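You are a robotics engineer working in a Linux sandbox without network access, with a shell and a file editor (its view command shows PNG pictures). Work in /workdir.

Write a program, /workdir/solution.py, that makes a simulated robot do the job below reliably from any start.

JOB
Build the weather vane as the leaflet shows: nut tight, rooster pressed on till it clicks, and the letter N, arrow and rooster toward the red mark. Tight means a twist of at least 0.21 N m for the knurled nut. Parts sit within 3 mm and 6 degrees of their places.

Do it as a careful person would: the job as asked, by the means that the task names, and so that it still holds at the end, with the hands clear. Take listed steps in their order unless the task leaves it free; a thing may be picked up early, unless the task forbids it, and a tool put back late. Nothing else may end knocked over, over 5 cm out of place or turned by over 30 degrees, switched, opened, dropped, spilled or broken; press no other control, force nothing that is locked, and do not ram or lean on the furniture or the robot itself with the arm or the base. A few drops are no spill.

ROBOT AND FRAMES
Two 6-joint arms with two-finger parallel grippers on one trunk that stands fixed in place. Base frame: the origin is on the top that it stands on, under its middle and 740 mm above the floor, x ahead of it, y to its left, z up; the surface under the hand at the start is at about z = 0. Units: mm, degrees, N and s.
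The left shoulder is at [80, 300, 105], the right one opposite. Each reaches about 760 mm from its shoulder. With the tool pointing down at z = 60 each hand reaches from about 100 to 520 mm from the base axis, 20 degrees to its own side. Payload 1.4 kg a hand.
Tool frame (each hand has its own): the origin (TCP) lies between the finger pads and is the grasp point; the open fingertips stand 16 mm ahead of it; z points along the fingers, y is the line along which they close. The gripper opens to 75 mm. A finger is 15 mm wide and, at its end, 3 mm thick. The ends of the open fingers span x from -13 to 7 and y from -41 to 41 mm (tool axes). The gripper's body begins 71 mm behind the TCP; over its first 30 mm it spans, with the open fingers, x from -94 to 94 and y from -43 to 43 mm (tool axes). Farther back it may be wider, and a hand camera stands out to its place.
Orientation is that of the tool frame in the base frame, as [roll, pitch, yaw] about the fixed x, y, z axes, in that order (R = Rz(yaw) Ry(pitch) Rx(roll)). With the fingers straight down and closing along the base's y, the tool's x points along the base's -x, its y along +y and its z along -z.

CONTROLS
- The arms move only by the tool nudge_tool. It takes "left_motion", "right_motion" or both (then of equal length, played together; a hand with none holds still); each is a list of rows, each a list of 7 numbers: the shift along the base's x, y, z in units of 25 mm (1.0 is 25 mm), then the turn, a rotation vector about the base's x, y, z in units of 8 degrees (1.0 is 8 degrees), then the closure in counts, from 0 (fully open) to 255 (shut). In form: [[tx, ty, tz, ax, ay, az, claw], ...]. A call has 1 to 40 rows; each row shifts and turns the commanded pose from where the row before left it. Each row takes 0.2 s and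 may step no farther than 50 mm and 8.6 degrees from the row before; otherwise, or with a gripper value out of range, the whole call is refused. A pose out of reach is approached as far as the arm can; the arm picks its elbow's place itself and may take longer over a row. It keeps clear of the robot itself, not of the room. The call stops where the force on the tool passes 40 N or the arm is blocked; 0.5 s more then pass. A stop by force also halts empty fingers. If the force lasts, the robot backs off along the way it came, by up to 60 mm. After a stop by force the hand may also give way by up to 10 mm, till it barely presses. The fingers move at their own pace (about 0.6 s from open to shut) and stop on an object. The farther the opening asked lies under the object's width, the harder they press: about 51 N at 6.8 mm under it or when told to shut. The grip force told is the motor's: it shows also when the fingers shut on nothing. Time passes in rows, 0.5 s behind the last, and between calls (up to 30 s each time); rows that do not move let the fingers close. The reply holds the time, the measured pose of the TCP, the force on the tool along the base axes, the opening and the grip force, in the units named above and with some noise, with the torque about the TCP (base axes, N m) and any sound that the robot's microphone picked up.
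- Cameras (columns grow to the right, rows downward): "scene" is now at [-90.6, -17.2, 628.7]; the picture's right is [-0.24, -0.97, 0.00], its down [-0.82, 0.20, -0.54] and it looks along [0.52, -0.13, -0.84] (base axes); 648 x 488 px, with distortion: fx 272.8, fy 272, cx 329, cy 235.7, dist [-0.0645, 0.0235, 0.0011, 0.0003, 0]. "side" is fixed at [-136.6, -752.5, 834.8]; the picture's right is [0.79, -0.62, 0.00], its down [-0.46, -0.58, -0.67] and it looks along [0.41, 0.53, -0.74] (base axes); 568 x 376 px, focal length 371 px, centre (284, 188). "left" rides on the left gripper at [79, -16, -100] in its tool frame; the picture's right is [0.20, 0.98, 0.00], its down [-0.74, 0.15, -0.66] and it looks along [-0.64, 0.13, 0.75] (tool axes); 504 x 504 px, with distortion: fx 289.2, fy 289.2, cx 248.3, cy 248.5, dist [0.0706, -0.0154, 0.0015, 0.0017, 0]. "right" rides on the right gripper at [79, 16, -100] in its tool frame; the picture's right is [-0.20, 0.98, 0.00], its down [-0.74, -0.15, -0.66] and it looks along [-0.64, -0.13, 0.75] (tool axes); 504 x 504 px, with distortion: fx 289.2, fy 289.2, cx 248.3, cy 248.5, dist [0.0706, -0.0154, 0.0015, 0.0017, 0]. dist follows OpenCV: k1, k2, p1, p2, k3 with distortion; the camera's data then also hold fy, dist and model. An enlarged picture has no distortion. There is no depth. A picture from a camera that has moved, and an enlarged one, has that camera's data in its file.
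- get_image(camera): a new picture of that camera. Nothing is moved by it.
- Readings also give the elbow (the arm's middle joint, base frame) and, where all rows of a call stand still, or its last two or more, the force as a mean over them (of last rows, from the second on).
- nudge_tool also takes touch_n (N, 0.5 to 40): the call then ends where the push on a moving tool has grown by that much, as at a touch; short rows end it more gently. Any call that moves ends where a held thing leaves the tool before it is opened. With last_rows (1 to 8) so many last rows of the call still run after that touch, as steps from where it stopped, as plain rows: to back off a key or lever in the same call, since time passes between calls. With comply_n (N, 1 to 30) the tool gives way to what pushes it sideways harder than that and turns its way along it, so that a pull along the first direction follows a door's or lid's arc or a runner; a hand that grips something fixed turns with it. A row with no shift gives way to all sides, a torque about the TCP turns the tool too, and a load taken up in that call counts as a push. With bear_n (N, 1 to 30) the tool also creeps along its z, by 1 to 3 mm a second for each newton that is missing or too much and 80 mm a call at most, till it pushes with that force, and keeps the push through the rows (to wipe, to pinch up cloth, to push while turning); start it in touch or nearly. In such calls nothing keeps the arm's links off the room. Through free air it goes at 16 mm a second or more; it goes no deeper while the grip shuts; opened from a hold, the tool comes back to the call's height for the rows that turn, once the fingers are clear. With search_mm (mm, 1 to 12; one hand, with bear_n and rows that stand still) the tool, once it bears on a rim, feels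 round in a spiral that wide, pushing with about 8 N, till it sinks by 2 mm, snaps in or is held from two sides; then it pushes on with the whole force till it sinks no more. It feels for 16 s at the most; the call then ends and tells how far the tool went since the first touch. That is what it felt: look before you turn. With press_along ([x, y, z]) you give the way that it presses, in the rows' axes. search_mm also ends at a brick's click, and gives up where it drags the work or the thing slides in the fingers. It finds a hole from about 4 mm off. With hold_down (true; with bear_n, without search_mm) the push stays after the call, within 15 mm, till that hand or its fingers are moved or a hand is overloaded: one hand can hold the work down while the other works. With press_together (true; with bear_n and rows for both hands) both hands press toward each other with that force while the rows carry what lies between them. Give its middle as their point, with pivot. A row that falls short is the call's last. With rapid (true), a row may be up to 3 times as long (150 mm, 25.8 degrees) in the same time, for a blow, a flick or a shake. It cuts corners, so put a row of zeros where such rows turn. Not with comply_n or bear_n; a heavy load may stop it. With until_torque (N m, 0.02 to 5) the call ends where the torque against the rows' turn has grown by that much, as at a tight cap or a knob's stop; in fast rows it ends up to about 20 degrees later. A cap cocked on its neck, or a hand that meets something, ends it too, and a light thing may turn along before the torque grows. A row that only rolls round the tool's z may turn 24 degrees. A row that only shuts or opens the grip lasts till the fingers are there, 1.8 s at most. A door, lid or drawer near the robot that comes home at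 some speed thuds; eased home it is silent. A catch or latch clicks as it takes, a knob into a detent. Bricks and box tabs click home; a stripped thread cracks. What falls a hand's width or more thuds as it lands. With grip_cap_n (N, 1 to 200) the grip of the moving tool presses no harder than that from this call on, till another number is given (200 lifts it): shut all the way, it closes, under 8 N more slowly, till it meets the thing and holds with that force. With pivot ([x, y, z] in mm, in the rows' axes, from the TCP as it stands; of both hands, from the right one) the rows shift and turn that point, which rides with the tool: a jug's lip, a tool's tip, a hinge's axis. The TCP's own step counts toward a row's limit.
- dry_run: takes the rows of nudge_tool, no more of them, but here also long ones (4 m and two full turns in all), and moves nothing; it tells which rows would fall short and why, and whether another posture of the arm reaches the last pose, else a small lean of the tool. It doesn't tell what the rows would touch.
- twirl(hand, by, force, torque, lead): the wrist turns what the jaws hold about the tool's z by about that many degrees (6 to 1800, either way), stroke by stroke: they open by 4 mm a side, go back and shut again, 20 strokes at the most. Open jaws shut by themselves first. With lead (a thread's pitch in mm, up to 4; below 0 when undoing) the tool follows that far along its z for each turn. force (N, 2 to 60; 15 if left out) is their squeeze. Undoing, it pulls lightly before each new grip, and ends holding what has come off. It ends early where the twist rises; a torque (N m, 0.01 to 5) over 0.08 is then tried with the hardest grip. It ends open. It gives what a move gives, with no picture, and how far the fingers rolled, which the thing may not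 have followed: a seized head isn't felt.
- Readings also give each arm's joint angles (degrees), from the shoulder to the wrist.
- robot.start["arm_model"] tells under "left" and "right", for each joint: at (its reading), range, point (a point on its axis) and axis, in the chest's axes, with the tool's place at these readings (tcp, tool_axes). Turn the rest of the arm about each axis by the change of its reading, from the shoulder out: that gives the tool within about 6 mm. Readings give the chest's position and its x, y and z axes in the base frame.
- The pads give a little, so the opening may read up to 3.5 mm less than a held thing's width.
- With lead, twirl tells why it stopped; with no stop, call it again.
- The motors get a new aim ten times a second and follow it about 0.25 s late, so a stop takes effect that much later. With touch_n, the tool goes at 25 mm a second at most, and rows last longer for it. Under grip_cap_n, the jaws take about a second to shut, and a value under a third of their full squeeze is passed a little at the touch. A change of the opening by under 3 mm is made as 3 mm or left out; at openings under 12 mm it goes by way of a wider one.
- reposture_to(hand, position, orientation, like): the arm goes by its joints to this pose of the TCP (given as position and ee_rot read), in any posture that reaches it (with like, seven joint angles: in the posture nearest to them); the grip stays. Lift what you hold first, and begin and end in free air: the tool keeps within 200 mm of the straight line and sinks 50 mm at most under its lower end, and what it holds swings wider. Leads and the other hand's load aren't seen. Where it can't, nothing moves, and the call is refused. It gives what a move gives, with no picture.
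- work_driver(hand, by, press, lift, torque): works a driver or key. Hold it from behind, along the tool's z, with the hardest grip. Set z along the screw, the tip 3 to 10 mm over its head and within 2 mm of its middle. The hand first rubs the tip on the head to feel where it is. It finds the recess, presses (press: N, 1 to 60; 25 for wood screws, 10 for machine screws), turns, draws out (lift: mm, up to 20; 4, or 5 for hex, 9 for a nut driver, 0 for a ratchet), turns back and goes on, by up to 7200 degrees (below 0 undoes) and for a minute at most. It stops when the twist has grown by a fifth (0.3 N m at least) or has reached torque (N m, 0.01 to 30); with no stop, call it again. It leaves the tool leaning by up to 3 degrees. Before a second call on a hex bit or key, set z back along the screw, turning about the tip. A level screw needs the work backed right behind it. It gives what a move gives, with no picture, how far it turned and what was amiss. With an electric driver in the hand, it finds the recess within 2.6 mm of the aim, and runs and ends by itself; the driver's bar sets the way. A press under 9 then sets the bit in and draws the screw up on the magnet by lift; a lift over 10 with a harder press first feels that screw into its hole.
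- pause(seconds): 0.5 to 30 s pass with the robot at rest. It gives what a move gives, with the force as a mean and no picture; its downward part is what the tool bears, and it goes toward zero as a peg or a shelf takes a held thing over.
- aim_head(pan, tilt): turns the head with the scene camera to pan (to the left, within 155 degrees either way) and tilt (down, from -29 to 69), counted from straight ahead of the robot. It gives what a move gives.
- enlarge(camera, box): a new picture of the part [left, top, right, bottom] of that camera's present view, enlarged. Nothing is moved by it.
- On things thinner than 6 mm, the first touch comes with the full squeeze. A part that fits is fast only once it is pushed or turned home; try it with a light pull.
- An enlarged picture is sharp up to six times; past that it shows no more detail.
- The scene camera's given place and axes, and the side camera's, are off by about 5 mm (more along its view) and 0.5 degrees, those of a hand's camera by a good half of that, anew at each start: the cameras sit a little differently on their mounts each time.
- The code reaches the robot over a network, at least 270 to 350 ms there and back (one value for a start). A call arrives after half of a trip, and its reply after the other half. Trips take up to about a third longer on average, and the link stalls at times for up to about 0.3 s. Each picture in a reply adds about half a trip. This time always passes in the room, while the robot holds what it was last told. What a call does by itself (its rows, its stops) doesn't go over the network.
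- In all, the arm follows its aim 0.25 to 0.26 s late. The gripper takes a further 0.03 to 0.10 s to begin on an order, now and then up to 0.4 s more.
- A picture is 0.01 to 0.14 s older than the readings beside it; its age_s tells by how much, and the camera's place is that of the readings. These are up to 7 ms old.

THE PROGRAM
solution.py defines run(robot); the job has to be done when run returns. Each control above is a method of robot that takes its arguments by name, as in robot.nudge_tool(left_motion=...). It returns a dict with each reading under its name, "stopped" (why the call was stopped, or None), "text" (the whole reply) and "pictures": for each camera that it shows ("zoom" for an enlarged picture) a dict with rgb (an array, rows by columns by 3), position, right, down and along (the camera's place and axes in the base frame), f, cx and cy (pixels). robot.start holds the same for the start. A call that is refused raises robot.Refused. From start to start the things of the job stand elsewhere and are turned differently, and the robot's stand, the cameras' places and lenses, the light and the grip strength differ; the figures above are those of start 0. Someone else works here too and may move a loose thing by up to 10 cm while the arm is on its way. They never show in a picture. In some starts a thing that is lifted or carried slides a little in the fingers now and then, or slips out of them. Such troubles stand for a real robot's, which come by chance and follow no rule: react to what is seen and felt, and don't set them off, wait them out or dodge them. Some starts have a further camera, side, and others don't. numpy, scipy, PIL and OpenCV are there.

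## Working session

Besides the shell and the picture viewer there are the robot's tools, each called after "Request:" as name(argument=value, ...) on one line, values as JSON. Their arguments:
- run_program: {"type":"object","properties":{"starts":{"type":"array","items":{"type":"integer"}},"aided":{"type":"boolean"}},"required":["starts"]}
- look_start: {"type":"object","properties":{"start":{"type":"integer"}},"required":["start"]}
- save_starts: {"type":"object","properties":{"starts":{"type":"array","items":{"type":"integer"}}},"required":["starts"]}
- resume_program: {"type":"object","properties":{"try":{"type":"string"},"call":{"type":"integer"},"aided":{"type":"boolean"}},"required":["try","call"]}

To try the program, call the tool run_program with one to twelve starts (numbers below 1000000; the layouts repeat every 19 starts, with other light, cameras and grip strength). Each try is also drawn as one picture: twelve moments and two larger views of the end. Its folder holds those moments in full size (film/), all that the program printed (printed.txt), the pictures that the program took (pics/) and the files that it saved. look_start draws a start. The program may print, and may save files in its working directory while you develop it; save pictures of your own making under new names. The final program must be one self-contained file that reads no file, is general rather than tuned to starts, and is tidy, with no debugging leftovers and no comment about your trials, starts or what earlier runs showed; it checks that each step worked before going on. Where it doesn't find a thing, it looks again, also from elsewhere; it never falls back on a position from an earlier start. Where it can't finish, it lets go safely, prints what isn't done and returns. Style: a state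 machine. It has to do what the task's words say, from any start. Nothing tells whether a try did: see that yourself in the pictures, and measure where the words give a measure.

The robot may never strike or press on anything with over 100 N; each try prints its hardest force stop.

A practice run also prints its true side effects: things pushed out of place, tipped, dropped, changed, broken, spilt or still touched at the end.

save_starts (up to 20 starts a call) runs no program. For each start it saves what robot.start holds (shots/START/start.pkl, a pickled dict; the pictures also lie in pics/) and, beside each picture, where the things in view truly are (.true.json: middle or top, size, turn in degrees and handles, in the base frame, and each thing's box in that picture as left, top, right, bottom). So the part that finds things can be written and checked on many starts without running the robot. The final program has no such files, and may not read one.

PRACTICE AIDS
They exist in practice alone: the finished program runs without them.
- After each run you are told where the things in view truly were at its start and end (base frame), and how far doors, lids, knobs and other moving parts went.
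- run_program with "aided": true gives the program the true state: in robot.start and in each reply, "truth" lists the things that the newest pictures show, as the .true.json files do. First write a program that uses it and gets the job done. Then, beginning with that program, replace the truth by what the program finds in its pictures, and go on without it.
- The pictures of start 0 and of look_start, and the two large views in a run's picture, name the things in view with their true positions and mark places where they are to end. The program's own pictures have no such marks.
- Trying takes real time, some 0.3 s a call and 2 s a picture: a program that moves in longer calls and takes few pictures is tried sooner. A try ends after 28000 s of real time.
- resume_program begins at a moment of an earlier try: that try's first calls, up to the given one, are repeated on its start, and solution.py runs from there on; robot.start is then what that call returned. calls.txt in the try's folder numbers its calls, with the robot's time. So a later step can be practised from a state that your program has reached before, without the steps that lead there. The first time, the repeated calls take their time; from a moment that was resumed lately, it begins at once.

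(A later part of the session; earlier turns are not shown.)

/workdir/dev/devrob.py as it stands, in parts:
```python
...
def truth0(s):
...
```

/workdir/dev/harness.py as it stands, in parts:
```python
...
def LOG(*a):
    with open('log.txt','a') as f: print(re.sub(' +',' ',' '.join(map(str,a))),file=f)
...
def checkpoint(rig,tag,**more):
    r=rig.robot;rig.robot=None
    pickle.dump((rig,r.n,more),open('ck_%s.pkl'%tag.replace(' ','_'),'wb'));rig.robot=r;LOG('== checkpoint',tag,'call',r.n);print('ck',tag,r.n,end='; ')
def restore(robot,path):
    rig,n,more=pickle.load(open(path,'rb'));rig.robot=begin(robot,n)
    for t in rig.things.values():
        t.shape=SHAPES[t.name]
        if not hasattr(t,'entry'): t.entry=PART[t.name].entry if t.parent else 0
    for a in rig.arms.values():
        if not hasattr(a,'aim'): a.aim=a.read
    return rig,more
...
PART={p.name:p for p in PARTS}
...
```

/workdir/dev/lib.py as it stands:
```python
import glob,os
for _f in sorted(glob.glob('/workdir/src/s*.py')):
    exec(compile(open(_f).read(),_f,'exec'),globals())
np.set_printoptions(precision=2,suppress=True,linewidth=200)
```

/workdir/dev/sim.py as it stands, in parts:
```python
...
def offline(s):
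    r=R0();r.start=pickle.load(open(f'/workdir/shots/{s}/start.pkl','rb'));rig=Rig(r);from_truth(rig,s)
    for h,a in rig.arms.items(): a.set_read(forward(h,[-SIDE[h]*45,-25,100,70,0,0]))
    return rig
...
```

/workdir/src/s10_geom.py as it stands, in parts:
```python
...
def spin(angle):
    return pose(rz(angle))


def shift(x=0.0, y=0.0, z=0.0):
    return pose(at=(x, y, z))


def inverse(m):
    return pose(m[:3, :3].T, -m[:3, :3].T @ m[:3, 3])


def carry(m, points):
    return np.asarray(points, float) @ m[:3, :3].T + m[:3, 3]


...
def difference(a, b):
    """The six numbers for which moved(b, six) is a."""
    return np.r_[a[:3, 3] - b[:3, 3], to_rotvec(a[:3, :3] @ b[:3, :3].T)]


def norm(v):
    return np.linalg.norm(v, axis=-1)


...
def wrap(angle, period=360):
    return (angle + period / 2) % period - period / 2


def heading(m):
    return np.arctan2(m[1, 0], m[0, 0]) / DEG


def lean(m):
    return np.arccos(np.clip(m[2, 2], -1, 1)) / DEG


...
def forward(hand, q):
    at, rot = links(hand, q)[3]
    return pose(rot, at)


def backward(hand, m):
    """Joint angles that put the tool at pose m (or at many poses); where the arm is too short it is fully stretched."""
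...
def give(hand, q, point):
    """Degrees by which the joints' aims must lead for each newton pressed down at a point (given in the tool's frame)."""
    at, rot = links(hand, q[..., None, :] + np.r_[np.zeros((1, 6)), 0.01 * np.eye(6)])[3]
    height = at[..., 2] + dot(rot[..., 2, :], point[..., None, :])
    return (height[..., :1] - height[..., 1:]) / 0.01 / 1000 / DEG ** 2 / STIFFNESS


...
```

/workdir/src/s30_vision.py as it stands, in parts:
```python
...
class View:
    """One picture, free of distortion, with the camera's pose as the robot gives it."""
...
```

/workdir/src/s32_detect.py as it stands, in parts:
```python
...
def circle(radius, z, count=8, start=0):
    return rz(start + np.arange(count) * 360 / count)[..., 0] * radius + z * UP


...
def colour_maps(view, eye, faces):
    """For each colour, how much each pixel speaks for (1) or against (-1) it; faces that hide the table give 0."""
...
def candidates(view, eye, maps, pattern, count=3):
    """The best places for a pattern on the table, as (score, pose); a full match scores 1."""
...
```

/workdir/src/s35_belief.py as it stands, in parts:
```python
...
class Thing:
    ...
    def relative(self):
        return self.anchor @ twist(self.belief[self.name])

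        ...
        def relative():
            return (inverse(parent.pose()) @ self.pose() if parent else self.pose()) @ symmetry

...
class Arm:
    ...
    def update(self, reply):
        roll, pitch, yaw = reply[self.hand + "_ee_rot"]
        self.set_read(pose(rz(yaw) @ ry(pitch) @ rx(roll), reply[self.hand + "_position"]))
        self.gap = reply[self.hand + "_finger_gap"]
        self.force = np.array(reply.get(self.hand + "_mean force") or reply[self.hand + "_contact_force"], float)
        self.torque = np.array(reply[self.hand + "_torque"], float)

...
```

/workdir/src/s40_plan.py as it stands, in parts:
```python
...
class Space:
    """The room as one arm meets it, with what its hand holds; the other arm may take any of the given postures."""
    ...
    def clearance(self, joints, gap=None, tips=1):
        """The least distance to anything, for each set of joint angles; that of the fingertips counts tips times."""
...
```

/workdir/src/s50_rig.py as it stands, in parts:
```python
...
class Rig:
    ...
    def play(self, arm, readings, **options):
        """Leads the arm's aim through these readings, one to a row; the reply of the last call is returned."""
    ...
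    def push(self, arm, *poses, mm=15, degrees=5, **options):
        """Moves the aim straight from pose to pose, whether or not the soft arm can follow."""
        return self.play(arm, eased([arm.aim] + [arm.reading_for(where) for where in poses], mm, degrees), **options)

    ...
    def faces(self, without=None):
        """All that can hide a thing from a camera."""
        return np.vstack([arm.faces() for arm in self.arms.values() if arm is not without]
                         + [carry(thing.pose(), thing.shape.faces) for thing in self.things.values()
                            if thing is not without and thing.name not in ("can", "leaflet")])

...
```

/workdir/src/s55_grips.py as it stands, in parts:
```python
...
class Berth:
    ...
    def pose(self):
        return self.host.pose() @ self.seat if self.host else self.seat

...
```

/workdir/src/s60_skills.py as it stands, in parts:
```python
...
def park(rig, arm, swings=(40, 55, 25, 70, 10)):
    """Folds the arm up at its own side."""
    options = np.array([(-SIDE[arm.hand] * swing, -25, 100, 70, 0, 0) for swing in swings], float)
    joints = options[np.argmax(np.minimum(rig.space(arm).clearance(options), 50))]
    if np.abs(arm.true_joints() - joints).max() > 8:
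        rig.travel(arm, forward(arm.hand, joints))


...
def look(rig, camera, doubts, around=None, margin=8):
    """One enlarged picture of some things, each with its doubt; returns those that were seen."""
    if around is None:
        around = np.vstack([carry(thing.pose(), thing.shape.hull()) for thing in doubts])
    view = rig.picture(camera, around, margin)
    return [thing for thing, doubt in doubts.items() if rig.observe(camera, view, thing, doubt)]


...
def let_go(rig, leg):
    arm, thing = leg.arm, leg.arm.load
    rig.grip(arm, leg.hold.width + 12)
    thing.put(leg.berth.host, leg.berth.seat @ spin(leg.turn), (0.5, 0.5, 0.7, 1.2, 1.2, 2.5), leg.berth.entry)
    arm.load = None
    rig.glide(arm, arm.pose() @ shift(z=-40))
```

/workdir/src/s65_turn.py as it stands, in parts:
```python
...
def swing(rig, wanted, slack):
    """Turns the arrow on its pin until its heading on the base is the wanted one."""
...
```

```bash
cd /workdir
cat > solution.py <<'EOF'
import sys;sys.path.insert(0,'/workdir/dev')
from harness import *
def run(robot):
    rig,more=restore(robot,'/workdir/runs/017_start9/ck_in_rooster.pkl');T=rig.things
    leg=more['leg'];arm=leg.arm;th=T['rooster']
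    q0=backward(arm.hand,arm.aim);g=give(arm.hand,q0,th.relative()[:3,3]);r0=arm.read;p0=arm.pose()
    F=0
    for Fn in np.arange(1.5,25,1.5):
        r=rig.play(arm,[forward(arm.hand,q0+g*f) for f in (F+.7,Fn,Fn,Fn)]);F=Fn
        if 'snap' in r['text']: break
    rig.play(arm,[forward(arm.hand,q0+g*f) for f in np.linspace(F,0,8)])
    LOG('F',F,difference(arm.read,r0))
    rig.push(arm,shift(z=10)@p0,mm=3)
    look(rig,rig.cameras['left'],{th:SLID,T['arrow']:np.array([1,1,8,1,1,2.])},carry(th.pose(),circle(30,-20)),30)
    LOG('ARROW lifted',T['arrow'].relative()[:3,3])
    rig.push(arm,p0,mm=3)
    T['arrow'].put(T['mast'],shift(z=150)@spin(heading(T['arrow'].relative())),(.5,.5,.5,1,1,2),26)
    let_go(rig,leg)
    for c in (rig.cameras['left'],rig.cameras['right']): look(rig,c,{th:SLID,T['arrow']:NUDGED},carry(th.pose(),circle(30,0)),20)
    LOG('SEAT',difference(inverse(T['arrow'].pose())@th.pose(),PART['rooster'].seat))
    checkpoint(rig,'clicked')
    swing(rig,0,2)
    LOG('SEAT arrow',heading(T['arrow'].pose()),heading(T['base'].pose()))
    for a in rig.arms.values(): park(rig,a)
EOF
```

```text
(no output)
```

Request:
resume_program(try="017_start9", call=598)

```text
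start 9: the program crashed; ended at 1151 s after 21 calls; force stops 0; side effects: none; picture: runs/019_start9/film.png
truly, at the start (base frame, mm): vane mast middle [366.0, 63.0, 115.0], turned -77.0 degrees; spacer sleeve middle [275.0, -77.0, 13.0], turned -78.0 degrees; large copper ball middle [307.0, -560.0, 25.0], turned -151.0 degrees; compass cross middle [288.0, -260.0, 12.0], turned 33.0 degrees; north letter middle [253.0, 149.0, 41.0], turned -77.0 degrees; east letter middle [281.0, 32.0, 41.0], turned -77.0 degrees; south letter middle [239.0, 207.0, 41.0], turned -77.0 degrees; west letter middle [267.0, 90.0, 41.0], turned -77.0 degrees; small copper ball middle [461.0, -396.0, 16.0], turned -63.0 degrees; vane arrow middle [491.0, 136.0, 23.0], turned 109.0 degrees; knurled nut middle [261.0, -434.0, 7.0], turned -79.0 degrees; copper rooster middle [334.0, 198.0, 70.0], turned -77.0 degrees; letter holder middle [304.0, 130.0, 22.0], turned -77.0 degrees; weather vane leaflet middle [670.0, -293.0, 133.0], turned -104.0 degrees; arrow stand middle [543.0, 85.0, 16.0], turned -71.0 degrees; porch watering can middle [740.0, 300.0, 151.0], turned -85.0 degrees
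truly, at the end (base frame, mm): vane mast middle [389.0, -100.0, 128.0], turned -89.0 degrees; spacer sleeve middle [390.0, -100.0, 74.0], turned -82.0 degrees; large copper ball middle [389.0, -99.0, 111.0], turned -88.0 degrees; compass cross middle [389.0, -100.0, 148.0], turned -1.0 degrees; north letter middle [567.0, -192.0, 3.0], turned 39.0 degrees; east letter middle [387.0, -185.0, 170.0], turned 90.0 degrees; south letter middle [304.0, -99.0, 169.0], turned -1.0 degrees; west letter middle [390.0, -15.0, 169.0], turned -91.0 degrees; small copper ball middle [389.0, -100.0, 176.0], turned -15.0 degrees; vane arrow middle [347.0, -153.0, 94.0], turned -74.0 degrees; knurled nut middle [388.0, -100.0, 199.0], turned -14.0 degrees; copper rooster middle [364.0, -188.0, 151.0], turned -74.0 degrees; weather vane leaflet middle [670.0, -293.0, 133.0], turned -104.0 degrees; arrow stand middle [543.0, 85.0, 16.0], turned -71.0 degrees; letter holder middle [302.0, 129.0, 22.0], turned -77.0 degrees
ck clicked 611; Traceback (most recent call last):
  File "<frozen runpy>", line 203, in _run_module_as_main
  File "<frozen runpy>", line 88, in _run_code
  File "solution.py", line 22, in run
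    swing(rig,0,2)
    ~~~~~^^^^^^^^^
  File "/workdir/src/s65_turn.py", line 64, in swing
    rig.glide(arm, *poses[1:], mm=6, degrees=3.5)
    ~~~~~~~~~^^^^^^^^^^^^^^^^^^^^^^^^^^^^^^^^^^^^
  File "/workdir/src/s50_rig.py", line 61, in glide
    return self.push(arm, *poses, **options)
           ~~~~~~~~~^^^^^^^^^^^^^^^^^^^^^^^^
  File "/workdir/src/s50_rig.py", line 56, in push
    return self.play(arm, eased([arm.aim] + [arm.reading_for(where) for where in poses], mm, degrees), **options)
           ~~~~~~~~~^^^^^^^^^^^^^^^^^^^^^^^^^^^^^^^^^^^^^^^^^^^^^^^^^^^^^^^^^^^^^^^^^^^^^^^^^^^^^^^^^^^^^^^^^^^^^
  File "/workdir/src/s50_rig.py", line 51, in play
    raise Trouble(f"the {arm.hand} arm was stopped: {reply['stopped']}")
lib.Trouble: the right arm was stopped: stopped in row 9 (right hand): the held thing left the tool; the commanded pose is now the measured one
```

```bash
cd /workdir && cut -c1-200 runs/019_start9/log.txt
```

```text
#599 t1107.2 r n4 d[-3.7 -2.2 -4. -0.7 1.2 0. ] c255 -> p[390.3, -95.9, 303.6] F[0.43, 0.81, 4.13] M[-0.06, 0.14, 0.01] gap7.3/55 
#600 t1108.8 r n4 d[-3.7 -2.3 -3.9 -0.7 1.2 0. ] c255 -> p[390.2, -96.0, 303.2] F[0.76, 1.17, 4.33] M[-0.03, 0.09, -0.04] gap7.3/55 
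#601 t1110.5 r n4 d[-3.8 -2.3 -3.8 -0.7 1.2 0. ] c255 -> p[388.7, -95.9, 302.6] F[1.31, 0.64, 6.17] M[0.0, 0.08, 0.0] gap7.3/55 
#602 t1112.1 r n4 d[-3.9 -2.3 -3.7 -0.7 1.2 0. ] c255 -> p[388.0, -95.8, 302.3] F[1.82, 0.9, 6.25] M[0.05, -0.02, -0.01] gap7.3/55 
#603 t1113.8 r n4 d[-3.9 -2.4 -3.5 -0.7 1.2 0. ] c255 -> p[387.3, -96.2, 301.1] F[0.99, 0.96, 6.06] M[0.06, -0.14, 0.0] gap7.3/55 heard: snap
#604 t1116.2 r n8 d[19. 11.5 19. 3.7 -6. -0.1] c255 -> p[389.8, -94.7, 303.0] F[1.9, 0.8, 2.5] M[-0.07, 0.06, -0.03] gap7.3/55 
F 7.5 [-0.95 -0.2 -1.27 0.17 0.19 -0.05]
#605 t1118.5 r n7 d[ 0.5 0.8 12. 0.1 -0.4 -0.1] c255 -> p[390.0, -94.5, 313.5] F[-1.3, -1.5, -5.0] M[0.05, 0.02, 0.02] gap7.3/56 
 @606 rooster found 0.64 n221 off[ 0. -0.2 -0.9 0.5 0.2 0.1] sd[2.5 2.6 1.4 1.6 1.6 4. ] cpu0.1
 @606 arrow found 0.88 n344 off[-2.2 10.1 1.1 2.1 1.3 0.4] sd[1.9 7.9 1.7 1.1 2. 1.1] cpu0.1
ARROW lifted [ 1.27 0.33 160.57]
#607 t1121.3 r n6 d[ 0.1 0. -9.7 -0.1 -0. -0. ] c255 -> p[389.5, -94.4, 303.4] F[1.9, 0.1, 0.8] M[0.01, 0.02, -0.01] gap7.3/55 
#608 t1122.6 r n1 d[0. 0. 0. 0. 0. 0.] c187 -> p[390.1, -94.2, 305.0] F[0.57, 0.08, -0.25] M[-0.04, 0.02, 0.04] gap20.5/0 
#609 t1124.4 r n5 d[-24.5 -14.2 28.3 0. 0. 0. ] c187 -> p[368.3, -106.9, 334.4] F[0.4, 0.3, -0.7] M[0.03, -0.02, 0.02] gap20.5/0 
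 @610 rooster found 0.77 n205 off[ 0.8 -0.5 0.8 0.4 -0.7 -0.8] sd[2.7 2.7 1.7 2.3 3.6 4.3] cpu0.1
 @610 arrow found 0.86 n282 off[ 0.7 0.4 -1. 3.3 1. 0.5] sd[4. 1.2 4.2 1.4 4.3 1.2] cpu0.1
 @611 rooster found 0.77 n220 off[ 1.9 0.4 -1.7 0.3 -0.5 -2.2] sd[1.8 2.6 2.7 4. 2.3 1.8] cpu0.1
 @611 arrow found 0.81 n375 off[-1.5 0.3 -0.3 -0.1 -1. -2.1] sd[4. 1. 4.1 1.2 4. 1.1] cpu0.1
SEAT [-0.01 -0.15 -0.59 1.8 -0.94 -0.69]
== checkpoint clicked call 611
#612 t1130.9 l n17 d[-120.2 398.9 -71.6 11.6 19.8 113.4] c0 -> p[227.4, 444.7, 235.5] F[0.4, 0.1, -2.7] M[0.04, -0.07, -0.01] gap75.1/0 
#613 t1135.2 r n17 d[-91.8 -7.3 -88.1 6.2 -8.8 -19.3] c255 -> p[268.7, -115.7, 248.6] F[-9.3, -2.4, 11.5] M[-0.29, 0.07, 0.64] gap7.3/55 
#614 t1140.9 r n24 d[ 84.5 -88.5 -8.3 -3.8 -3.5 56.5] c255 -> p[343.5, -192.5, 240.2] F[-3.6, 7.3, -3.7] M[0.24, 0.27, 0.05] gap7.0/55 
#615 t1142.7 r n5 d[-16.1 9.9 2.7 0.7 -0. -10.1] c255 -> p[330.0, -183.6, 242.3] F[-0.3, 0.8, 2.3] M[0.26, 0.14, 0.29] gap7.0/55 
 @616 arrow found 0.23 n484 off[ 0.6 3.8 -2.9 -2.7 -1.5 -3. ] sd[ 1.5 1.5 1.7 4.7 15.3 2.8] cpu0.1
 @617 arrow found 0.15 n745 off[ -4. 0.6 0.7 -0.8 -22.7 -28.8] sd[ 0.8 0.7 3.7 1. 10.6 12.3] cpu0.2
#618 t1148.1 r n15 d[ -1.5 4.1 2.8 -22.2 18.8 -59. ] c255 -> p[302.3, -189.8, 237.0] F[-13.9, -4.9, 15.0] M[1.08, 0.27, 1.12] gap16.2/55 
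#619 t1150.7 r n15 d[ 72.3 -10.1 9. 3.3 -11.4 20.7] c255 -> p[383.6, -190.0, 253.5] F[0.0, 0.8, 1.2] M[-0.01, 0.03, -0.02] gap0.0/38 stopped in row 9 (right hand): the held thing left the tool; the co
```

```bash
cd /workdir
cat runs/013_start9/solution.py; cat runs/014_start9/solution.py; grep -E "^#" runs/014_start9/log.txt | tail -22 | cut -c1-210; grep -E "^#" runs/013_start9/log.txt | head -16 | cut -c1-210
```

```text
import sys;sys.path.insert(0,'/workdir/dev')
from harness import *
def run(robot):
    rig,more=restore(robot,'/workdir/runs/012_start9/ck_lined_nut.pkl')
    leg=more['leg'];arm=leg.arm;nut=rig.things['nut'];mast=rig.things['mast'];cams=[rig.cameras['left'],rig.cameras['right']]
    def see():
        rig.belief.loosen('nut',(.5,.5,2,1,1,0) if nut.parent is mast else (1,1,1,1,1,1));rig.belief.loosen('mast',(.2,.2,0,.5,.5,0))
        for c in cams[:1]: look(rig,c,{mast:STILL,rig.things['small ball']:NUDGED,nut:SLID},carry(mast.pose(),circle(25,140)),30)
        rel=inverse(mast.pose())@nut.pose();LOG('NUT',rel[:3,3],lean(rel));return rel[2,3]
    for rise in (30,16,8):
        rig.push(arm,goal_of(leg,rise),mm=6);LOG('rise',rise,difference(arm.pose(),goal_of(leg,rise)))
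    z=see()
    tool=inverse(nut.relative())
    turns=np.arange(-100,101,5)+leg.turn
    def at(t,z,tool): return mast.pose()@shift(z=z)@spin(t)@tool
    P=np.array([at(t,137,leg.hold.tool) for t in turns]);P2=np.array([at(t,148,leg.hold.tool) for t in turns])
    clear=Space('right',44,rig.solids(nut,mast,rig.things['small ball']),[rig.arms['left'].true_joints()]).clearance(backward('right',P))
    ok=(np.minimum(arm.room(P),arm.room(P2))>4)&(clear>8);LOG(np.c_[turns,arm.room(P2),clear].T.round())
    lo,hi=turns[ok].min(),turns[ok].max();LOG('range',lo,hi)
    rig.push(arm,*[at(t,z-2,tool) for t in np.linspace(leg.turn,hi,8)],degrees=7)
    rig.push(arm,*[at(t,z-2.5,tool) for t in np.linspace(hi,lo,16)],degrees=7)
    z=see();nut.put(mast,shift(z=z),(.3,.3,1,1,1,1),40);arm.load=None;tool=leg.hold.tool
    for k in range(30):
        rig.grip(arm,44)
        rig.glide(arm,*[at(t,z,tool) for t in np.linspace(lo,hi,16)],degrees=8,mm=30)
        rig.grip(arm,0,grip_cap_n=14)
        r=rig.push(arm,*[at(t,z-1.5*(hi-t)/(hi-lo),tool) for t in np.linspace(hi,lo,16)],degrees=7,until_torque=0.3)
        LOG('STROKE',k,r['stopped'],difference(arm.pose(),at(lo,z-1.5,tool)))
        if k%3==0 or r['stopped']: z=see()
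        if r['stopped'] and z<138: break
    checkpoint(rig,'tight',leg=leg,lo=lo,hi=hi,z=z)
import sys;sys.path.insert(0,'/workdir/dev')
from harness import *
def run(robot):
    rig,more=restore(robot,'/workdir/runs/012_start9/ck_lined_nut.pkl')
    leg=more['leg'];arm=leg.arm;nut=rig.things['nut'];mast=rig.things['mast'];cams=[rig.cameras['left'],rig.cameras['right']]
    def see():
        rig.belief.loosen('nut',(.5,.5,2,1,1,0) if nut.parent is mast else (1,1,1,1,1,1));rig.belief.loosen('mast',(.2,.2,0,.5,.5,0))
        for c in cams[:1]: look(rig,c,{mast:STILL,rig.things['small ball']:NUDGED,nut:SLID},carry(mast.pose(),circle(25,140)),30)
        rel=inverse(mast.pose())@nut.pose();LOG('NUT',rel[:3,3],lean(rel));return rel[2,3]
    for rise in (30,16,8):
        rig.push(arm,goal_of(leg,rise),mm=6);LOG('rise',rise,difference(arm.pose(),goal_of(leg,rise)))
    z=see()
    tool=inverse(nut.relative())
    turns=np.arange(-100,101,5)+leg.turn
    def at(t,z,tool): return mast.pose()@shift(z=z)@spin(t)@tool
    P=np.array([at(t,137,leg.hold.tool) for t in turns]);P2=np.array([at(t,148,leg.hold.tool) for t in turns])
    clear=Space('right',44,rig.solids(nut,mast,rig.things['small ball']),[rig.arms['left'].true_joints()]).clearance(backward('right',P))
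    ok=(np.minimum(arm.room(P),arm.room(P2))>4)&(clear>8);
    lo,hi=turns[ok].min(),turns[ok].max();LOG('range',lo,hi)
    rig.push(arm,*[at(t,z-2.5,tool) for t in np.linspace(leg.turn,lo,16)],degrees=7)
    z=see();nut.put(mast,shift(z=z),(.3,.3,1,1,1,1),40);arm.load=None;tool=leg.hold.tool
    for k in range(30):
        rig.grip(arm,44)
        rig.glide(arm,*[at(t,z,tool) for t in np.linspace(lo,hi,16)],degrees=8,mm=30)
        rig.grip(arm,0,grip_cap_n=30)
        r=rig.push(arm,*[at(t,z-0.8*(hi-t)/(hi-lo),tool) for t in np.linspace(hi,lo,16)],degrees=7,until_torque=0.15)
        LOG('STROKE',k,r['stopped'],difference(arm.pose(),at(lo,z-0.8,tool)))
        z-=0.36
        if k%6==0 or r['stopped']: z=see()
        if r['stopped'] and z<137: break
    rig.grip(arm,44)
    rig.glide(arm,*[at(t,z,tool) for t in np.linspace(heading(inverse(mast.pose())@arm.pose()@inverse(tool)),hi,16)],degrees=8,mm=30)
    rig.settle(arm,at(hi,z,tool))
    rig.grip(arm,0,grip_cap_n=200)
    checkpoint(rig,'tight',leg=leg,lo=lo,hi=hi,z=z)
    for t in np.arange(hi-3,hi-75,-3):
        rig.play(arm,[arm.reading_for(at(t,z,tool))]*3)
        LOG('TURN',t,difference(arm.pose(),at(t,z,tool)),arm.torque,arm.force,arm.gap)
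    see()
#518 t954.8 r n3 d[-0.3 0.1 0.2 0.2 0. -3. ] c255 -> p[389.3, -94.8, 216.3] F[1.05, -0.77, 0.9] M[0.11, 0.19, 0.27] gap29.7/55 
#519 t956.2 r n3 d[-0.3 0.1 0.2 0.2 0. -3. ] c255 -> p[388.8, -94.8, 216.6] F[4.18, -0.55, 3.33] M[0.05, 0.41, 0.33] gap29.7/55 
#520 t957.7 r n3 d[-0.3 0.1 0.2 0.2 0. -3. ] c255 -> p[388.8, -94.9, 216.7] F[4.24, -0.3, 3.53] M[0.02, 0.36, 0.37] gap29.7/55 
#521 t959.1 r n3 d[-0.3 0.1 0.2 0.2 0. -3. ] c255 -> p[388.5, -94.8, 217.0] F[4.49, -0.37, 3.48] M[0.09, 0.41, 0.39] gap29.7/54 
#522 t960.6 r n3 d[-0.3 0.2 0.1 0.2 0. -3. ] c255 -> p[388.3, -94.7, 217.1] F[4.64, -0.68, 3.01] M[0.06, 0.45, 0.48] gap29.7/55 
#523 t962.1 r n3 d[-0.3 0.2 0.1 0.2 0. -3. ] c255 -> p[388.5, -94.5, 217.4] F[5.17, -0.25, 3.08] M[0.12, 0.46, 0.56] gap29.7/55 
#524 t963.6 r n3 d[-0.3 0.2 0.1 0.2 0. -3. ] c255 -> p[388.8, -94.1, 217.4] F[2.8, -1.13, -0.31] M[0.09, 0.37, 0.58] gap30.0/56 
#525 t965.0 r n3 d[-0.3 0.2 0.1 0.2 0. -3. ] c255 -> p[389.0, -93.5, 217.7] F[4.11, 0.08, 0.73] M[0.12, 0.31, 0.48] gap30.0/56 
#526 t966.5 r n3 d[-0.2 0.2 0.1 0.2 0. -3. ] c255 -> p[388.6, -93.7, 217.8] F[4.78, 0.18, 1.49] M[0.09, 0.28, 0.4] gap30.0/55 
#527 t967.9 r n3 d[-0.2 0.2 0.1 0.2 0. -3. ] c255 -> p[388.8, -93.3, 218.0] F[3.72, 0.9, 0.13] M[0.07, 0.15, 0.19] gap29.7/55 
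#528 t969.4 r n3 d[-0.2 0.2 0.1 0.2 0. -3. ] c255 -> p[389.4, -92.6, 217.8] F[0.29, -0.97, -3.57] M[0.12, -0.03, 0.14] gap29.4/55 
#529 t970.9 r n3 d[-0.2 0.2 0.1 0.2 0. -3. ] c255 -> p[389.2, -92.6, 218.0] F[1.62, -0.54, -3.02] M[0.09, 0.01, 0.2] gap29.4/55 
#530 t972.3 r n3 d[-0.2 0.2 0.1 0.2 0. -3. ] c255 -> p[389.3, -92.3, 217.9] F[4.25, 0.32, 1.46] M[-0.01, 0.22, 0.31] gap29.2/55 
#531 t973.8 r n3 d[-0.2 0.2 0. 0.2 0. -3. ] c255 -> p[388.8, -91.7, 218.2] F[5.33, -0.16, 1.39] M[0.15, 0.36, 0.51] gap29.2/55 
#532 t975.2 r n3 d[-0.2 0.2 0. 0.2 0. -3. ] c255 -> p[388.9, -91.6, 218.3] F[3.39, -2.16, -3.74] M[0.22, 0.28, 0.62] gap29.2/55 
#533 t976.7 r n3 d[-0.2 0.3 0. 0.2 0. -3. ] c255 -> p[389.1, -91.6, 218.2] F[4.79, -0.59, 0.13] M[0.17, 0.38, 0.63] gap29.4/55 
#534 t978.1 r n3 d[-0.2 0.3 0. 0.2 0. -3. ] c255 -> p[389.3, -91.2, 218.3] F[6.18, -1.18, -0.46] M[0.2, 0.36, 0.75] gap29.4/55 
#535 t979.6 r n3 d[-0.2 0.3 -0. 0.2 0. -3. ] c255 -> p[389.8, -90.7, 218.3] F[5.1, -1.9, -1.17] M[0.29, 0.35, 0.77] gap29.7/54 
#536 t981.0 r n3 d[-0.1 0.3 -0. 0.2 0. -3. ] c255 -> p[390.2, -90.5, 218.6] F[3.89, -2.25, -3.41] M[0.23, 0.19, 0.67] gap29.7/55 
#537 t982.5 r n3 d[-0.1 0.3 -0. 0.2 0. -3. ] c255 -> p[391.2, -90.6, 218.6] F[4.34, -1.14, -4.11] M[0.13, 0.03, 0.5] gap29.7/55 
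#538 t983.9 r n3 d[-0.1 0.3 -0. 0.2 0. -3. ] c255 -> p[391.4, -90.2, 218.7] F[3.62, 0.01, -2.78] M[-0.05, 0.06, 0.18] gap29.2/55 
#539 t985.4 r n3 d[-0.1 0.3 -0.1 0.2 0. -3. ] c255 -> p[391.1, -90.1, 219.0] F[3.7, -1.16, -4.22] M[0.06, 0.0, 0.28] gap28.9/55 
#417 t681.4 r n5 d[ 0.2 0.1 -14.7 0.2 -0.1 0. ] c255 -> p[386.3, -98.7, 248.8] F[1.9, 1.3, 1.6] M[-0.03, 0.05, 0.01] gap29.2/55 
#418 t683.3 r n5 d[ -0. 0.2 -14.1 -0. 0. -0. ] c255 -> p[386.2, -98.5, 234.2] F[1.9, 0.8, 0.8] M[-0.01, 0.04, -0.03] gap29.2/55 
#419 t685.0 r n4 d[-0. 0.1 -8.1 -0. 0. -0. ] c255 -> p[386.5, -98.2, 226.5] F[2.9, 1.8, 1.8] M[-0.1, 0.02, -0.05] gap29.2/55 
#421 t688.7 r n11 d[ 4.1 -4.1 -6.9 -2.9 -1.6 55.1] c255 -> p[391.7, -101.5, 223.2] F[-2.5, -0.1, -0.8] M[-0.01, -0.05, -0.46] gap30.0/55 
#422 t693.3 r n18 d[ -6.5 9.6 0.6 5.5 3.5 -104.8] c255 -> p[385.2, -92.7, 223.8] F[1.1, 2.6, 5.2] M[-0.12, 0.13, 0.07] gap30.0/55 
#424 t695.7 r n1 d[0. 0. 0. 0. 0. 0.] c105 -> p[385.0, -93.0, 224.2] F[-0.14, -0.16, -0.04] M[0.03, -0.02, -0.01] gap44.0/0 
#425 t699.8 r n16 d[ 7.6 -7.9 -1.8 -3.8 -3.3 100.4] c105 -> p[393.5, -100.1, 220.1] F[-3.6, -1.0, -2.5] M[-0.02, 0.0, -0.05] gap44.0/0 
#426 t702.0 r n1 d[0. 0. 0. 0. 0. 0.] c255 {'grip_cap_n': 14} -> p[392.7, -100.1, 220.3] F[-1.16, -0.21, 0.07] M[0.02, -0.08, -0.02] gap30.0/16 
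#427 t706.6 r n18 d[ -5.9 8.2 -0.8 4.1 3.9 -104.9] c255 {'until_torque': 0.3} -> p[387.1, -91.8, 220.2] F[0.9, 0.4, 1.9] M[-0.03, 0.03, 0.07] gap30.0/16 
#429 t708.6 r n1 d[0. 0. 0. 0. 0. 0.] c105 -> p[387.0, -91.7, 219.9] F[0.39, 0.2, 1.36] M[0.02, -0.01, 0.04] gap44.0/0 
#430 t712.6 r n16 d[ 6.9 -8.4 2.2 -3.5 -3.2 105.5] c105 -> p[394.3, -99.9, 220.6] F[-0.8, 0.1, -1.6] M[0.0, -0.06, -0.04] gap44.0/0 
#431 t714.8 r n1 d[0. 0. 0. 0. 0. 0.] c255 {'grip_cap_n': 14} -> p[393.5, -100.2, 220.3] F[-2.02, -0.59, -0.41] M[0.01, -0.07, 0.02] gap30.5/16 
#432 t719.3 r n18 d[ -5.9 8.1 -0.8 3.4 3.4 -104.9] c255 {'until_torque': 0.3} -> p[387.0, -91.4, 220.8] F[-2.2, -2.7, 0.5] M[0.03, 0.01, 0.04] gap30.5/15 
#433 t720.6 r n1 d[0. 0. 0. 0. 0. 0.] c105 -> p[387.1, -91.6, 220.4] F[1.37, 1.0, 1.58] M[0.02, 0.02, 0.01] gap44.3/0 
#434 t724.6 r n16 d[ 6.8 -8.5 1.7 -3.7 -3.6 104.6] c105 -> p[395.9, -100.7, 222.8] F[-2.7, -0.8, -1.7] M[0.02, -0.02, -0.02] gap44.3/0 
#435 t726.7 r n1 d[0. 0. 0. 0. 0. 0.] c255 {'grip_cap_n': 14} -> p[393.4, -101.6, 222.3] F[0.3, 0.31, 0.98] M[-0.03, 0.0, -0.02] gap30.2/15 
```

```bash
cd /workdir && cat runs/007_start9/solution.py; cat dev/t6.py; cat dev/t7.py; sed -n 60,90p dev/devrob.py; cut -c1-150 runs/007_start9/log.txt | head -40
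```

```text
import sys;sys.path.insert(0,'/workdir/dev')
from harness import *
def run(robot):
    rig=Rig(begin(robot));from_truth(rig,which_start())
    for arm in rig.arms.values():
        rig.glide(arm,shift(z=30)@arm.pose());park(rig,arm)
    look(rig,rig.cameras['scene'],{rig.things['base']:STILL},margin=30)
    for h in ('left','right'):
        arm=rig.arms[h];calibrate(rig,arm);park(rig,arm)
        LOG(h,[rig.belief[h,k] for k in ('joints','foot','flange','mount')])
    checkpoint(rig,'cal')
    part=PART['mast'];plan=plan_part(rig,part);pick(rig,part,plan)
    checkpoint(rig,'picked',plan=plan)
    line_up(rig,part,plan)
    checkpoint(rig,'lined',plan=plan)
    arm=plan.arm
    for rise in (28,20,10,0,-3):
        rig.glide(arm,goal_of(rig,part,plan,rise),mm=5)
        LOG(rise,difference(arm.pose(),goal_of(rig,part,plan,0)))
    rig.glide(arm,goal_of(rig,part,plan,2),mm=5)
    let_go(rig,part,plan)
    look(rig,rig.cameras[arm.hand],{rig.things['base']:STILL,rig.things['mast']:NUDGED})
    checkpoint(rig,'mast')
from dv import *
from scipy.optimize import least_squares
p,obs=pickle.load(open('/tmp/baseobs.pkl','rb'))
def chain(h,q):
    return [shift(*SHOULDER[h])@pose(rz(q[0])),shift(20)@pose(ry(q[1])),shift(*UPPER_ARM)@pose(ry(q[2])),shift(*FOREARM)@pose(ry(q[3]-180)),shift(*WRIST)@pose(rx(q[4])),pose(rz(q[5])),pose(FINGERS_DOWN)@shift(*HAND)]
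def grav(h,q):
    (s,u),(e,f),(j,w),(t,R)=links(h,q);ax=u[:,1]
    c=[(s+e)/2,(e+j)/2,j+w@WRIST,t+R@[-40,0,-100]];m=[1.2,1.0,.5,.8]
    tq=lambda p,a,k:sum(mm*9.81e-3*np.cross(cc-p,-UP)@a for cc,mm in zip(c[k:],m[k:]))
    return np.array([0,tq(s,ax,0),tq(e,ax,1),tq(j,ax,2),tq(c[2],w[:,0],3),tq(c[2],-R[:,2],3)])
def model(h,q,x,mode):
    q=q+x[10:16]
    if 'g' in mode: q=q+x[16:22]*grav(h,q)
    if 's' in mode: q=q+x[64:70]*np.sin(q*DEG)+x[70:76]*np.cos(q*DEG)
    if 'S' in mode: q=q+x[64:70]*np.sin(2*q*DEG)+x[70:76]*np.cos(2*q*DEG)
    M=np.eye(4)
    for k,A in enumerate(chain(h,q)):
        d=x[22+6*k:28+6*k]*([('t' in mode or k==0)]*3+[('r' in mode or k==0)]*3)
        M=M@pose(at=A[:3,3])@twist(d)@pose(A[:3,:3])
    return M
for run in ('005_start10','005_start15'):
  for h in HANDS:
    O=[o for o in obs if o[1]==run and o[2]==h]
    B=O[0][4];Q=[];WW=[]
    for W,_,_,st,_,f,G in O:
        Hr=readpose(st,h);mount=inverse(Hr)@G;Q.append(backward(h,Hr));WW.append(W)
    def res(x,mode):
        Bx=moved(B,np.r_[x[0],x[1],0,0,0,x[2]]);r=[]
        for q,W in zip(Q,WW):
            W=W.copy();W[:3,3]*=1+x[3]*0.01
            r.append(difference(model(h,q,x,mode)@mount@twist(x[4:10])@W,Bx)*[1,1,1,3,3,3]*2)
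        return np.r_[np.ravel(r),x[:3]/[5,5,.5],x[3]/.5,x[4:10]/[3,3,3,.4,.4,.4],x[10:16]/2,x[16:22]/[1,.3,.3,1,1,1],x[22:64]/np.tile([2,2,2,.7,.7,.7],7),x[64:]/.7]
    for mode in ('','g','s','S','t','r','gtrs'):
        s=least_squares(res,np.zeros(76),args=(mode,),max_nfev=4);r=s.fun[:6*len(Q)].reshape(-1,6)/[1,1,1,3,3,3]/2
        print(run,h,mode,'rms',r.std(0),'sc',round(s.x[3],2),*([s.x[16:22]] if mode=='g' else []),*([s.x[64:]] if mode=='s' else []))
exec(open('t6.py').read().split("for run in")[0])
for run,h in (('005_start10','left'),('005_start15','left'),('005_start10','right')):
    O=[o for o in obs if o[1]==run and o[2]==h]
    B=O[0][4];Q=[];WW=[]
    for W,_,_,st,_,f,G in O:
        Hr=readpose(st,h);mount=inverse(Hr)@G;Q.append(backward(h,Hr));WW.append(W)
    Q=np.array(Q);DQ=np.diff(Q,axis=0,prepend=Q[:1]);G=np.array([grav(h,q) for q in Q])
    def one(x,q,W):
        W=W.copy();W[:3,3]*=1+x[3]*0.01
        return difference(moved(forward(h,q+x[10:16]),x[16:22])@mount@twist(x[4:10])@W,moved(B,np.r_[x[0],x[1],0,0,0,x[2]]))
    def res(x,mode):
        r=[one(x,q+x[22:28]*np.tanh(g/0.03)*('g' in mode)+x[28:34]*np.sign(d)*('b' in mode),W)*[2,2,2,6,6,6] for q,W,g,d in zip(Q,WW,G,DQ)]
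        return np.r_[np.ravel(r),x[:3]/[5,5,.5],x[3]/.5,x[4:10]/[5,5,5,.4,.4,.4],x[10:16]/2,x[16:22]/[3,3,3,1,1,1],x[22:]/.5]
    for mode in ('gb','g',''):
        s=least_squares(res,np.zeros(34),args=(mode,),max_nfev=4);r=s.fun[:6*len(Q)].reshape(-1,6)/[2,2,2,6,6,6];print(run,h,mode,r.std(0),s.x[22:])
    if run=='005_start10' and h=='left':
      for q,W,g,d,rr,o in zip(Q,WW,G,DQ,r,O):
        J=np.array([(one(s.x,q+e*.01,W)-rr)/.01 for e in np.eye(6)]).T
        print(-np.linalg.solve(J,rr),np.sign(d).astype(int),g[3:],'cam',W[:3,:3]@B[:3,:3].T@rr[:3],round(o[5],2))
            M=s.pose(name)@s.mount[name];c.update(position=M[:3,3],right=M[:3,0],down=M[:3,1],along=M[:3,2])
        return c
    def zoom(s,name,P,size,tag=''):
        c=s.curcam(name);u=proj(c,P)[0];H,W=c['rgb'].shape[:2]
        w=min(W,max(W/6,size*c['f']/((np.array(P)-c['position'])@c['along'])));h=w*H/W
        x=min(max(u[0]-w/2,0),W-w);y=min(max(u[1]-h/2,0),H-h)
        r=s.note(s.r.enlarge(camera=name,box=[float(v) for v in (x,y,x+w,y+h)]));s.log.append((tag,name,r['pictures']['zoom'],s.state(),dict(s.truth)));return r['pictures']['zoom']
    def lookpose(s,h,P,dist,yaw,tilt,px=(0,-0.35)):
        M=tool_pose((0,0,0),yaw,tilt);C=M@s.mount[h]
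        M[:3,3]=np.array(P,float)-C[:3,3]-C[:3,:3]@unit([px[0],px[1],1])*dist;return M
    def ok(s,h,M,c=25):
        q=backward(h,M);return joint_room(h,q)>3 and s.space(h).clearance(q)[0]>c
    def save(s): pickle.dump(s.log,open('log.pkl','wb'))
    def show(s,tag,h):
        r=s.last;print(tag,'t',r['t'],r[h+'_position'],r[h+'_ee_rot'],'F',r[h+'_contact_force'],'M',r[h+'_torque'],'gap',r[h+'_finger_gap'],r[h+'_finger_force'],r['stopped'])
def campose(c): return pose(np.array([c['right'],c['down'],c['along']]).T,c['position'])
def proj(c,P):
    P=np.atleast_2d(P)-np.array(c['position']);z=P@np.array(c['along']);x=P@np.array(c['right'])/z;y=P@np.array(c['down'])/z
    if 'dist' in c:
        k1,k2,p1,p2,k3=c['dist'];r2=x*x+y*y;g=1+k1*r2+k2*r2**2+k3*r2**3
        x,y=x*g+2*p1*x*y+p2*(r2+2*x*x),y*g+p1*(r2+2*y*y)+2*p2*x*y
    return np.c_[c['f']*x+c['cx'],c.get('fy',c['f'])*y+c['cy']]
TN={'vane mast':'mast','spacer sleeve':'sleeve','large copper ball':'large ball','compass cross':'cross','north letter':'N','east letter':'E','south letter':'S','west letter':'W','small copper ball':'small ball','vane arrow':'arrow','knurled nut':'nut','copper rooster':'rooster','arrow stand':'stand','letter holder':'holder','weather vane leaflet':'leaflet','porch watering can':'can'}
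def truth0(s):
    import glob
    T={}
    for f in glob.glob(f'/workdir/shots/{s%19}/pics/*.true.json'):
        d=json.load(open(f))
        for t in d['things']:
            if t['name'] in TN: T[TN[t['name']]]=t
    return T
#1 t1.7 r n5 d[ 0.  0. 30.  0.  0.  0.] c0  -> p[400.7, -297.6, 154.5] F[1.4, 0.5, 0.5] M[-0.01, -0.06, 0.01] gap75.1/0 right hand out of reach, appro
#2 t4.4 r n9 d[-163.5 -151.1   89.1  -11.5  -31.1  -40.1] c0  -> p[235.1, -447.7, 244.7] F[0.0, 0.9, -2.3] M[0.01, -0.02, 0.0] gap75.1/0 right joints 
#3 t6.1 l n5 d[-0.  0. 30.  0.  0.  0.] c0  -> p[397.5, 298.2, 153.5] F[-3.1, -0.2, -2.1] M[0.02, -0.01, 0.01] gap75.1/0 left hand out of reach, appro
#4 t8.9 l n9 d[-160.3  150.5   90.1   12.   -32.2   39.9] c0  -> p[236.8, 448.0, 243.6] F[1.7, 0.1, 2.3] M[0.0, 0.04, -0.02] gap75.1/0 left joints all
   @5 base       found 0.71 n922 off[-0.3 -1.9  5.6  0.3 -0.4  0.1] sd[11.7 10.5  9.4  0.5  2.7  3. ] cpu0.1
#6 t16.0 l n27 d[ 116.5 -504.9 -119.    28.6   20.9  -90.4] c0  -> p[353.5, -56.2, 125.0] F[-4.6, 4.9, -3.3] M[-0.02, -0.06, 0.05] gap75.1/0 left join
   @7 other      found 0.92 n240 off[-0.2 -0.2 -4.5 -0.1  0.2  0.5] sd[3.  3.  2.7 0.6 0.6 0.6] cpu0.1
   @8 base       found 0.77 n500 off[ 9.3 -7.7 -9.   3.7 -1.4  1.2] sd[20.6 20.4 12.5  3.   2.9  2.8] cpu0.1
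#9 t19.0 l n4 d[ 19.9   4.6 -20.7   1.8   2.7 -11.5] c0  -> p[373.1, -52.0, 104.4] F[2.8, -2.7, 1.9] M[0.04, 0.0, 0.03] gap75.1/0 left joints allow a 
   @10 base       found 0.71 n495 off[-1.1  0.6  0.1  0.3 -0.3 -0.1] sd[1.1 1.2 1.6 0.3 0.3 0.3] cpu0.1
#11 t21.9 l n7 d[-71.4  13.9  -0.1 -11.  -15.2  29. ] c0  -> p[301.8, -39.0, 103.5] F[1.5, -2.5, 0.9] M[0.03, 0.05, -0.06] gap75.1/0 left joints allow
   @12 base       found 0.68 n500 off[-2.8  2.   0.3 -0.7 -0.3 -0.1] sd[2.5 2.5 2.7 0.4 0.4 0.5] cpu0.1
#13 t24.9 l n7 d[ 30.3 -56.8 -10.5   3.6   4.4  35.7] c0  -> p[331.4, -94.7, 93.9] F[1.1, -2.6, 1.7] M[0.06, -0.01, -0.03] gap75.1/0 left joints allow
   @14 base       found 0.69 n920 off[-1.1  1.6 -0.2 -0.6 -0.4 -0.2] sd[2.4 2.  2.5 0.5 0.4 0.4] cpu0.1
#15 t28.4 l n10 d[ 34.6  36.4  11.7   0.6  15.6 -53.9] c0  -> p[366.7, -58.0, 105.4] F[-0.6, -0.6, -0.3] M[0.0, 0.02, -0.01] gap75.1/0 left joints all
   @16 base       found 0.68 n495 off[ 0.6  0.1  0.   0.3  0.1 -0.1] sd[1.6 1.6 1.9 0.4 0.3 0.4] cpu0.1
#17 t34.6 l n23 d[-140.9  502.1  134.2  -21.3  -13.7   89.3] c0  -> p[225.9, 445.8, 241.0] F[1.1, 0.8, 0.7] M[0.05, 0.01, 0.05] gap75.1/0 left joints 
left [array([-0.32, -0.1 , -0.26, -3.17,  0.11,  1.96]), array([-1.01,  0.46, -0.73,  0.25, -0.07, -0.03]), array([ 1.34, -1.63,  2.92, -0.36, -0.01, 
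#18 t37.9 r n12 d[ 110.2  319.8 -120.1    1.7   17.8   69.7] c0  -> p[345.1, -129.0, 125.5] F[1.8, 1.5, 1.8] M[0.01, 0.01, -0.02] gap75.1/0 right join
   @19 other      found 0.91 n240 off[ 1.5 -1.6  8.  -0.1 -0.5 -0.3] sd[3.  3.  2.7 0.6 0.6 0.6] cpu0.1
   @20 base       found 0.75 n487 off[16.   4.4 -3.3 -2.2  0.8  0.1] sd[17.9 19.3 11.7  3.   2.9  2.8] cpu0.1
#21 t41.9 r n9 d[ 16.6  58.  -24.1   0.7  -1.  -53.9] c0  -> p[361.8, -71.1, 100.6] F[1.0, -0.1, 0.4] M[-0.02, 0.03, 0.02] gap75.1/0 right joints allo
   @22 base       found 0.69 n911 off[-1.  -1.2 -0.8  0.4  0.7  0.3] sd[3.1 2.7 2.9 0.6 0.5 0.6] cpu0.1
#23 t45.4 r n10 d[-58.3 -65.1   5.4   2.1 -21.3  53.6] c0  -> p[304.1, -136.1, 104.9] F[3.1, 1.5, 1.2] M[0.02, 0.05, 0.01] gap75.1/0 right joints allo
   @24 base       found 0.67 n496 off[ 2.1  4.9 -2.6 -0.7 -0.3 -0.5] sd[1.9 2.4 2.5 0.4 0.4 0.4] cpu0.1
#25 t48.9 r n10 d[ 80.4   6.8  -3.8 -18.4  10.2  54.4] c0  -> p[383.4, -129.6, 102.5] F[-2.5, -1.3, -0.6] M[-0.04, -0.04, -0.02] gap75.1/0 right joint
   @26 base       found 0.79 n867 off[ 1.4 -2.   0.8  0.   0.4  0.6] sd[2.2 1.9 2.3 0.5 0.4 0.4] cpu0.1
#27 t52.5 r n10 d[ -5.7  35.5   2.3 -10.5   8.7 -54.7] c0  -> p[378.9, -93.3, 104.1] F[-2.1, -1.5, -1.8] M[0.03, 0.02, 0.03] gap75.1/0 right joints al
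   @28 base       found 0.87 n878 off[ 0.3 -1.2  0.6  0.3  0.2  0.1] sd[1.5 1.6 2.  0.3 0.3 0.4] cpu0.1
#29 t56.7 r n13 d[-132.4 -353.5  146.8   -2.1  -30.6  -70.5] c0  -> p[245.3, -447.5, 251.0] F[1.4, -0.7, 2.4] M[0.04, 0.07, -0.04] gap75.1/0 right joi
right [array([-1.54,  0.1 ,  0.7 ,  1.67, -0.03,  0.29]), array([ 2.56, -0.45, -0.04, -0.06, -0.02, -0.17]), array([ 0.42, -1.26, -0.43,  0.03,  0.04,
== checkpoint cal call 29
#30 t64.0 r n31 d[  63.   515.6 -127.7  -22.4  -31.1   58.8] c119  -> p[308.1, 68.4, 125.1] F[-0.2, -0.1, 1.5] M[-0.05, 0.04, 0.04] gap40.0/0 right jo
   @31 mast       found 0.61 n391 off[-7.5  3.3  7.5 -1.3 -3.6 -0.7] sd[10.1  3.9 10.7  1.9  5.7  2. ] cpu0.1
#32 t66.8 r n6 d[ 37.3   1.1 -15.4   0.2  -1.   -3.9] c119  -> p[344.6, 68.6, 107.3] F[-1.1, -2.9, 0.3] M[-0.02, 0.0, -0.01] gap40.0/0 right joints al
   @33 mast       found 0.82 n242 off[-1.8 -3.6 10.7  1.2  3.3  0.9] sd[4.  1.5 4.2 1.4 3.9 1.4] cpu0.1
#34 t69.4 r n5 d[29.4  3.2 -8.8  0.   0.4  3.7] c119  -> p[375.6, 71.8, 99.2] F[-0.9, -1.5, 0.0] M[0.01, -0.02, -0.04] gap40.0/0 right joints allow a 
#35 t70.4 r n1 d[-0.7  0.7  0.6 -0.4  0.1  0.1] c119  -> p[374.7, 73.1, 99.8] F[-1.3, -3.2, -0.8] M[0.05, -0.04, 0.01] gap40.0/0 right joints allow a 
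#36 t71.5 r n1 d[ 0.2 -0.6  0.  -0.  -0.  -0. ] c119  -> p[374.6, 72.7, 99.6] F[0.0, 0.8, 1.0] M[0.01, -0.04, 0.01] gap40.0/0 right joints allow a tur
#37 t73.0 r n1 d[0. 0. 0. 0. 0. 0.] c255  -> p[374.3, 73.5, 99.6] F[0.63, 0.75, 0.43] M[-0.05, 0.0, -0.01] gap9.2/55 right joints allow a turn about t
```

```bash
cd /workdir/dev && cat > d1.py <<'EOF'
from sim import *
import sys
for q in ([-40,-25,100,70,0,0],[-40,-25,88,70,0,0],[-40,-20,80,75,0,0],[-40,-30,90,75,0,0]):
    M=forward('right',q);print(q,M[:3,3].round(),lean(M@pose(FINGERS_DOWN)).round(),Space('right',75,[]).clearance(q))
for s in range(19):
    rig=offline(s);T=truth0(s);st=rig.robot.start
    for a in rig.arms.values(): a.update(st)
    v=View(st['pictures']['scene']);t0=time.time()
    maps=colour_maps(v,v.given,np.vstack([a.faces() for a in rig.arms.values()]));o=''
    for n,p in PATTERNS.items():
        c=candidates(v,v.given,maps,p);tp=rig.things[n].pose()
        k=[i for i,(sc,w) in enumerate(c) if norm(w[:2,3]-tp[:2,3])<(60 if n in('can','leaflet') else 25)]
        o+=' %s:%s'%(n[:3],('%d/%.1f'%(k[0],c[k[0]][0])+('' if SHAPES[n].round or abs(wrap(heading(c[k[0]][1])-heading(tp),{'cross':90,'stand':180}.get(n,360)))<15 else '!')) if k else '--/%.1f'%(c[0][0] if c else 0))
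    print('%2d'%s,o,'%.1fs'%(time.time()-t0),'side' in st['pictures'],st['head pan, tilt'])
EOF
python3 d1.py
```

```text
[-40, -25, 100, 70, 0, 0] [ 237. -449.  244.] 35.0 [44.33]
[-40, -25, 88, 70, 0, 0] [ 248. -458.  313.] 47.0 [44.33]
[-40, -20, 80, 75, 0, 0] [ 252. -461.  327.] 45.0 [49.06]
[-40, -30, 90, 75, 0, 0] [ 220. -434.  307.] 45.0 [38.76]
 0  bas:0/1.0 hol:0/1.0 can:0/0.9 lea:--/0.7 sta:0/1.0! cro:--/0.5 arr:0/1.0 lar:0/1.0 sma:0/0.9 sle:0/1.0 nut:0/1.0 3.8s True [-13.9, 57.3]
 1  bas:0/1.0 hol:0/1.0 can:0/0.9 lea:--/0.6 sta:0/0.8 cro:0/0.7 arr:0/0.9 lar:--/0.8 sma:0/1.0 sle:--/1.0 nut:--/0.7 3.1s True [-12.8, 60.9]
 2  bas:0/1.0 hol:0/0.7 can:1/0.7! lea:--/0.6 sta:0/0.9! cro:0/1.0 arr:1/0.8 lar:--/0.7 sma:0/0.9 sle:0/1.0 nut:--/0.6 3.3s True [-7.7, 47.4]
 3  bas:0/1.0 hol:0/1.0 can:--/0.5 lea:0/0.8 sta:0/0.9! cro:0/0.8 arr:0/1.0 lar:--/0.6 sma:0/0.8 sle:0/1.0 nut:--/0.7 3.7s True [-18.5, 53.9]
 4  bas:0/0.9 hol:0/1.0 can:0/1.0! lea:--/0.6 sta:0/1.0! cro:--/0.5 arr:0/1.0 lar:--/0.6 sma:0/1.0 sle:0/1.0 nut:0/1.0 2.9s True [-37.3, 52.8]
 5  bas:0/0.9 hol:0/1.0 can:0/1.0 lea:--/0.6 sta:0/1.0! cro:--/0.5 arr:0/1.0 lar:0/1.0 sma:1/0.9 sle:0/1.0 nut:0/1.0 3.4s True [-24.4, 52.7]
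 6  bas:0/1.0 hol:0/1.0 can:0/0.9 lea:--/0.7 sta:0/1.0 cro:--/0.5 arr:0/1.0 lar:0/0.9 sma:0/1.0 sle:0/1.0 nut:0/1.0 3.7s True [-24.4, 63.3]Traceback (most recent call last):
  File "/workdir/dev/d1.py", line 11, in <module>
    c=candidates(v,v.given,maps,p);tp=rig.things[n].pose()
                                      ~~~~~~~~~~^^^
KeyError: 'can'
```

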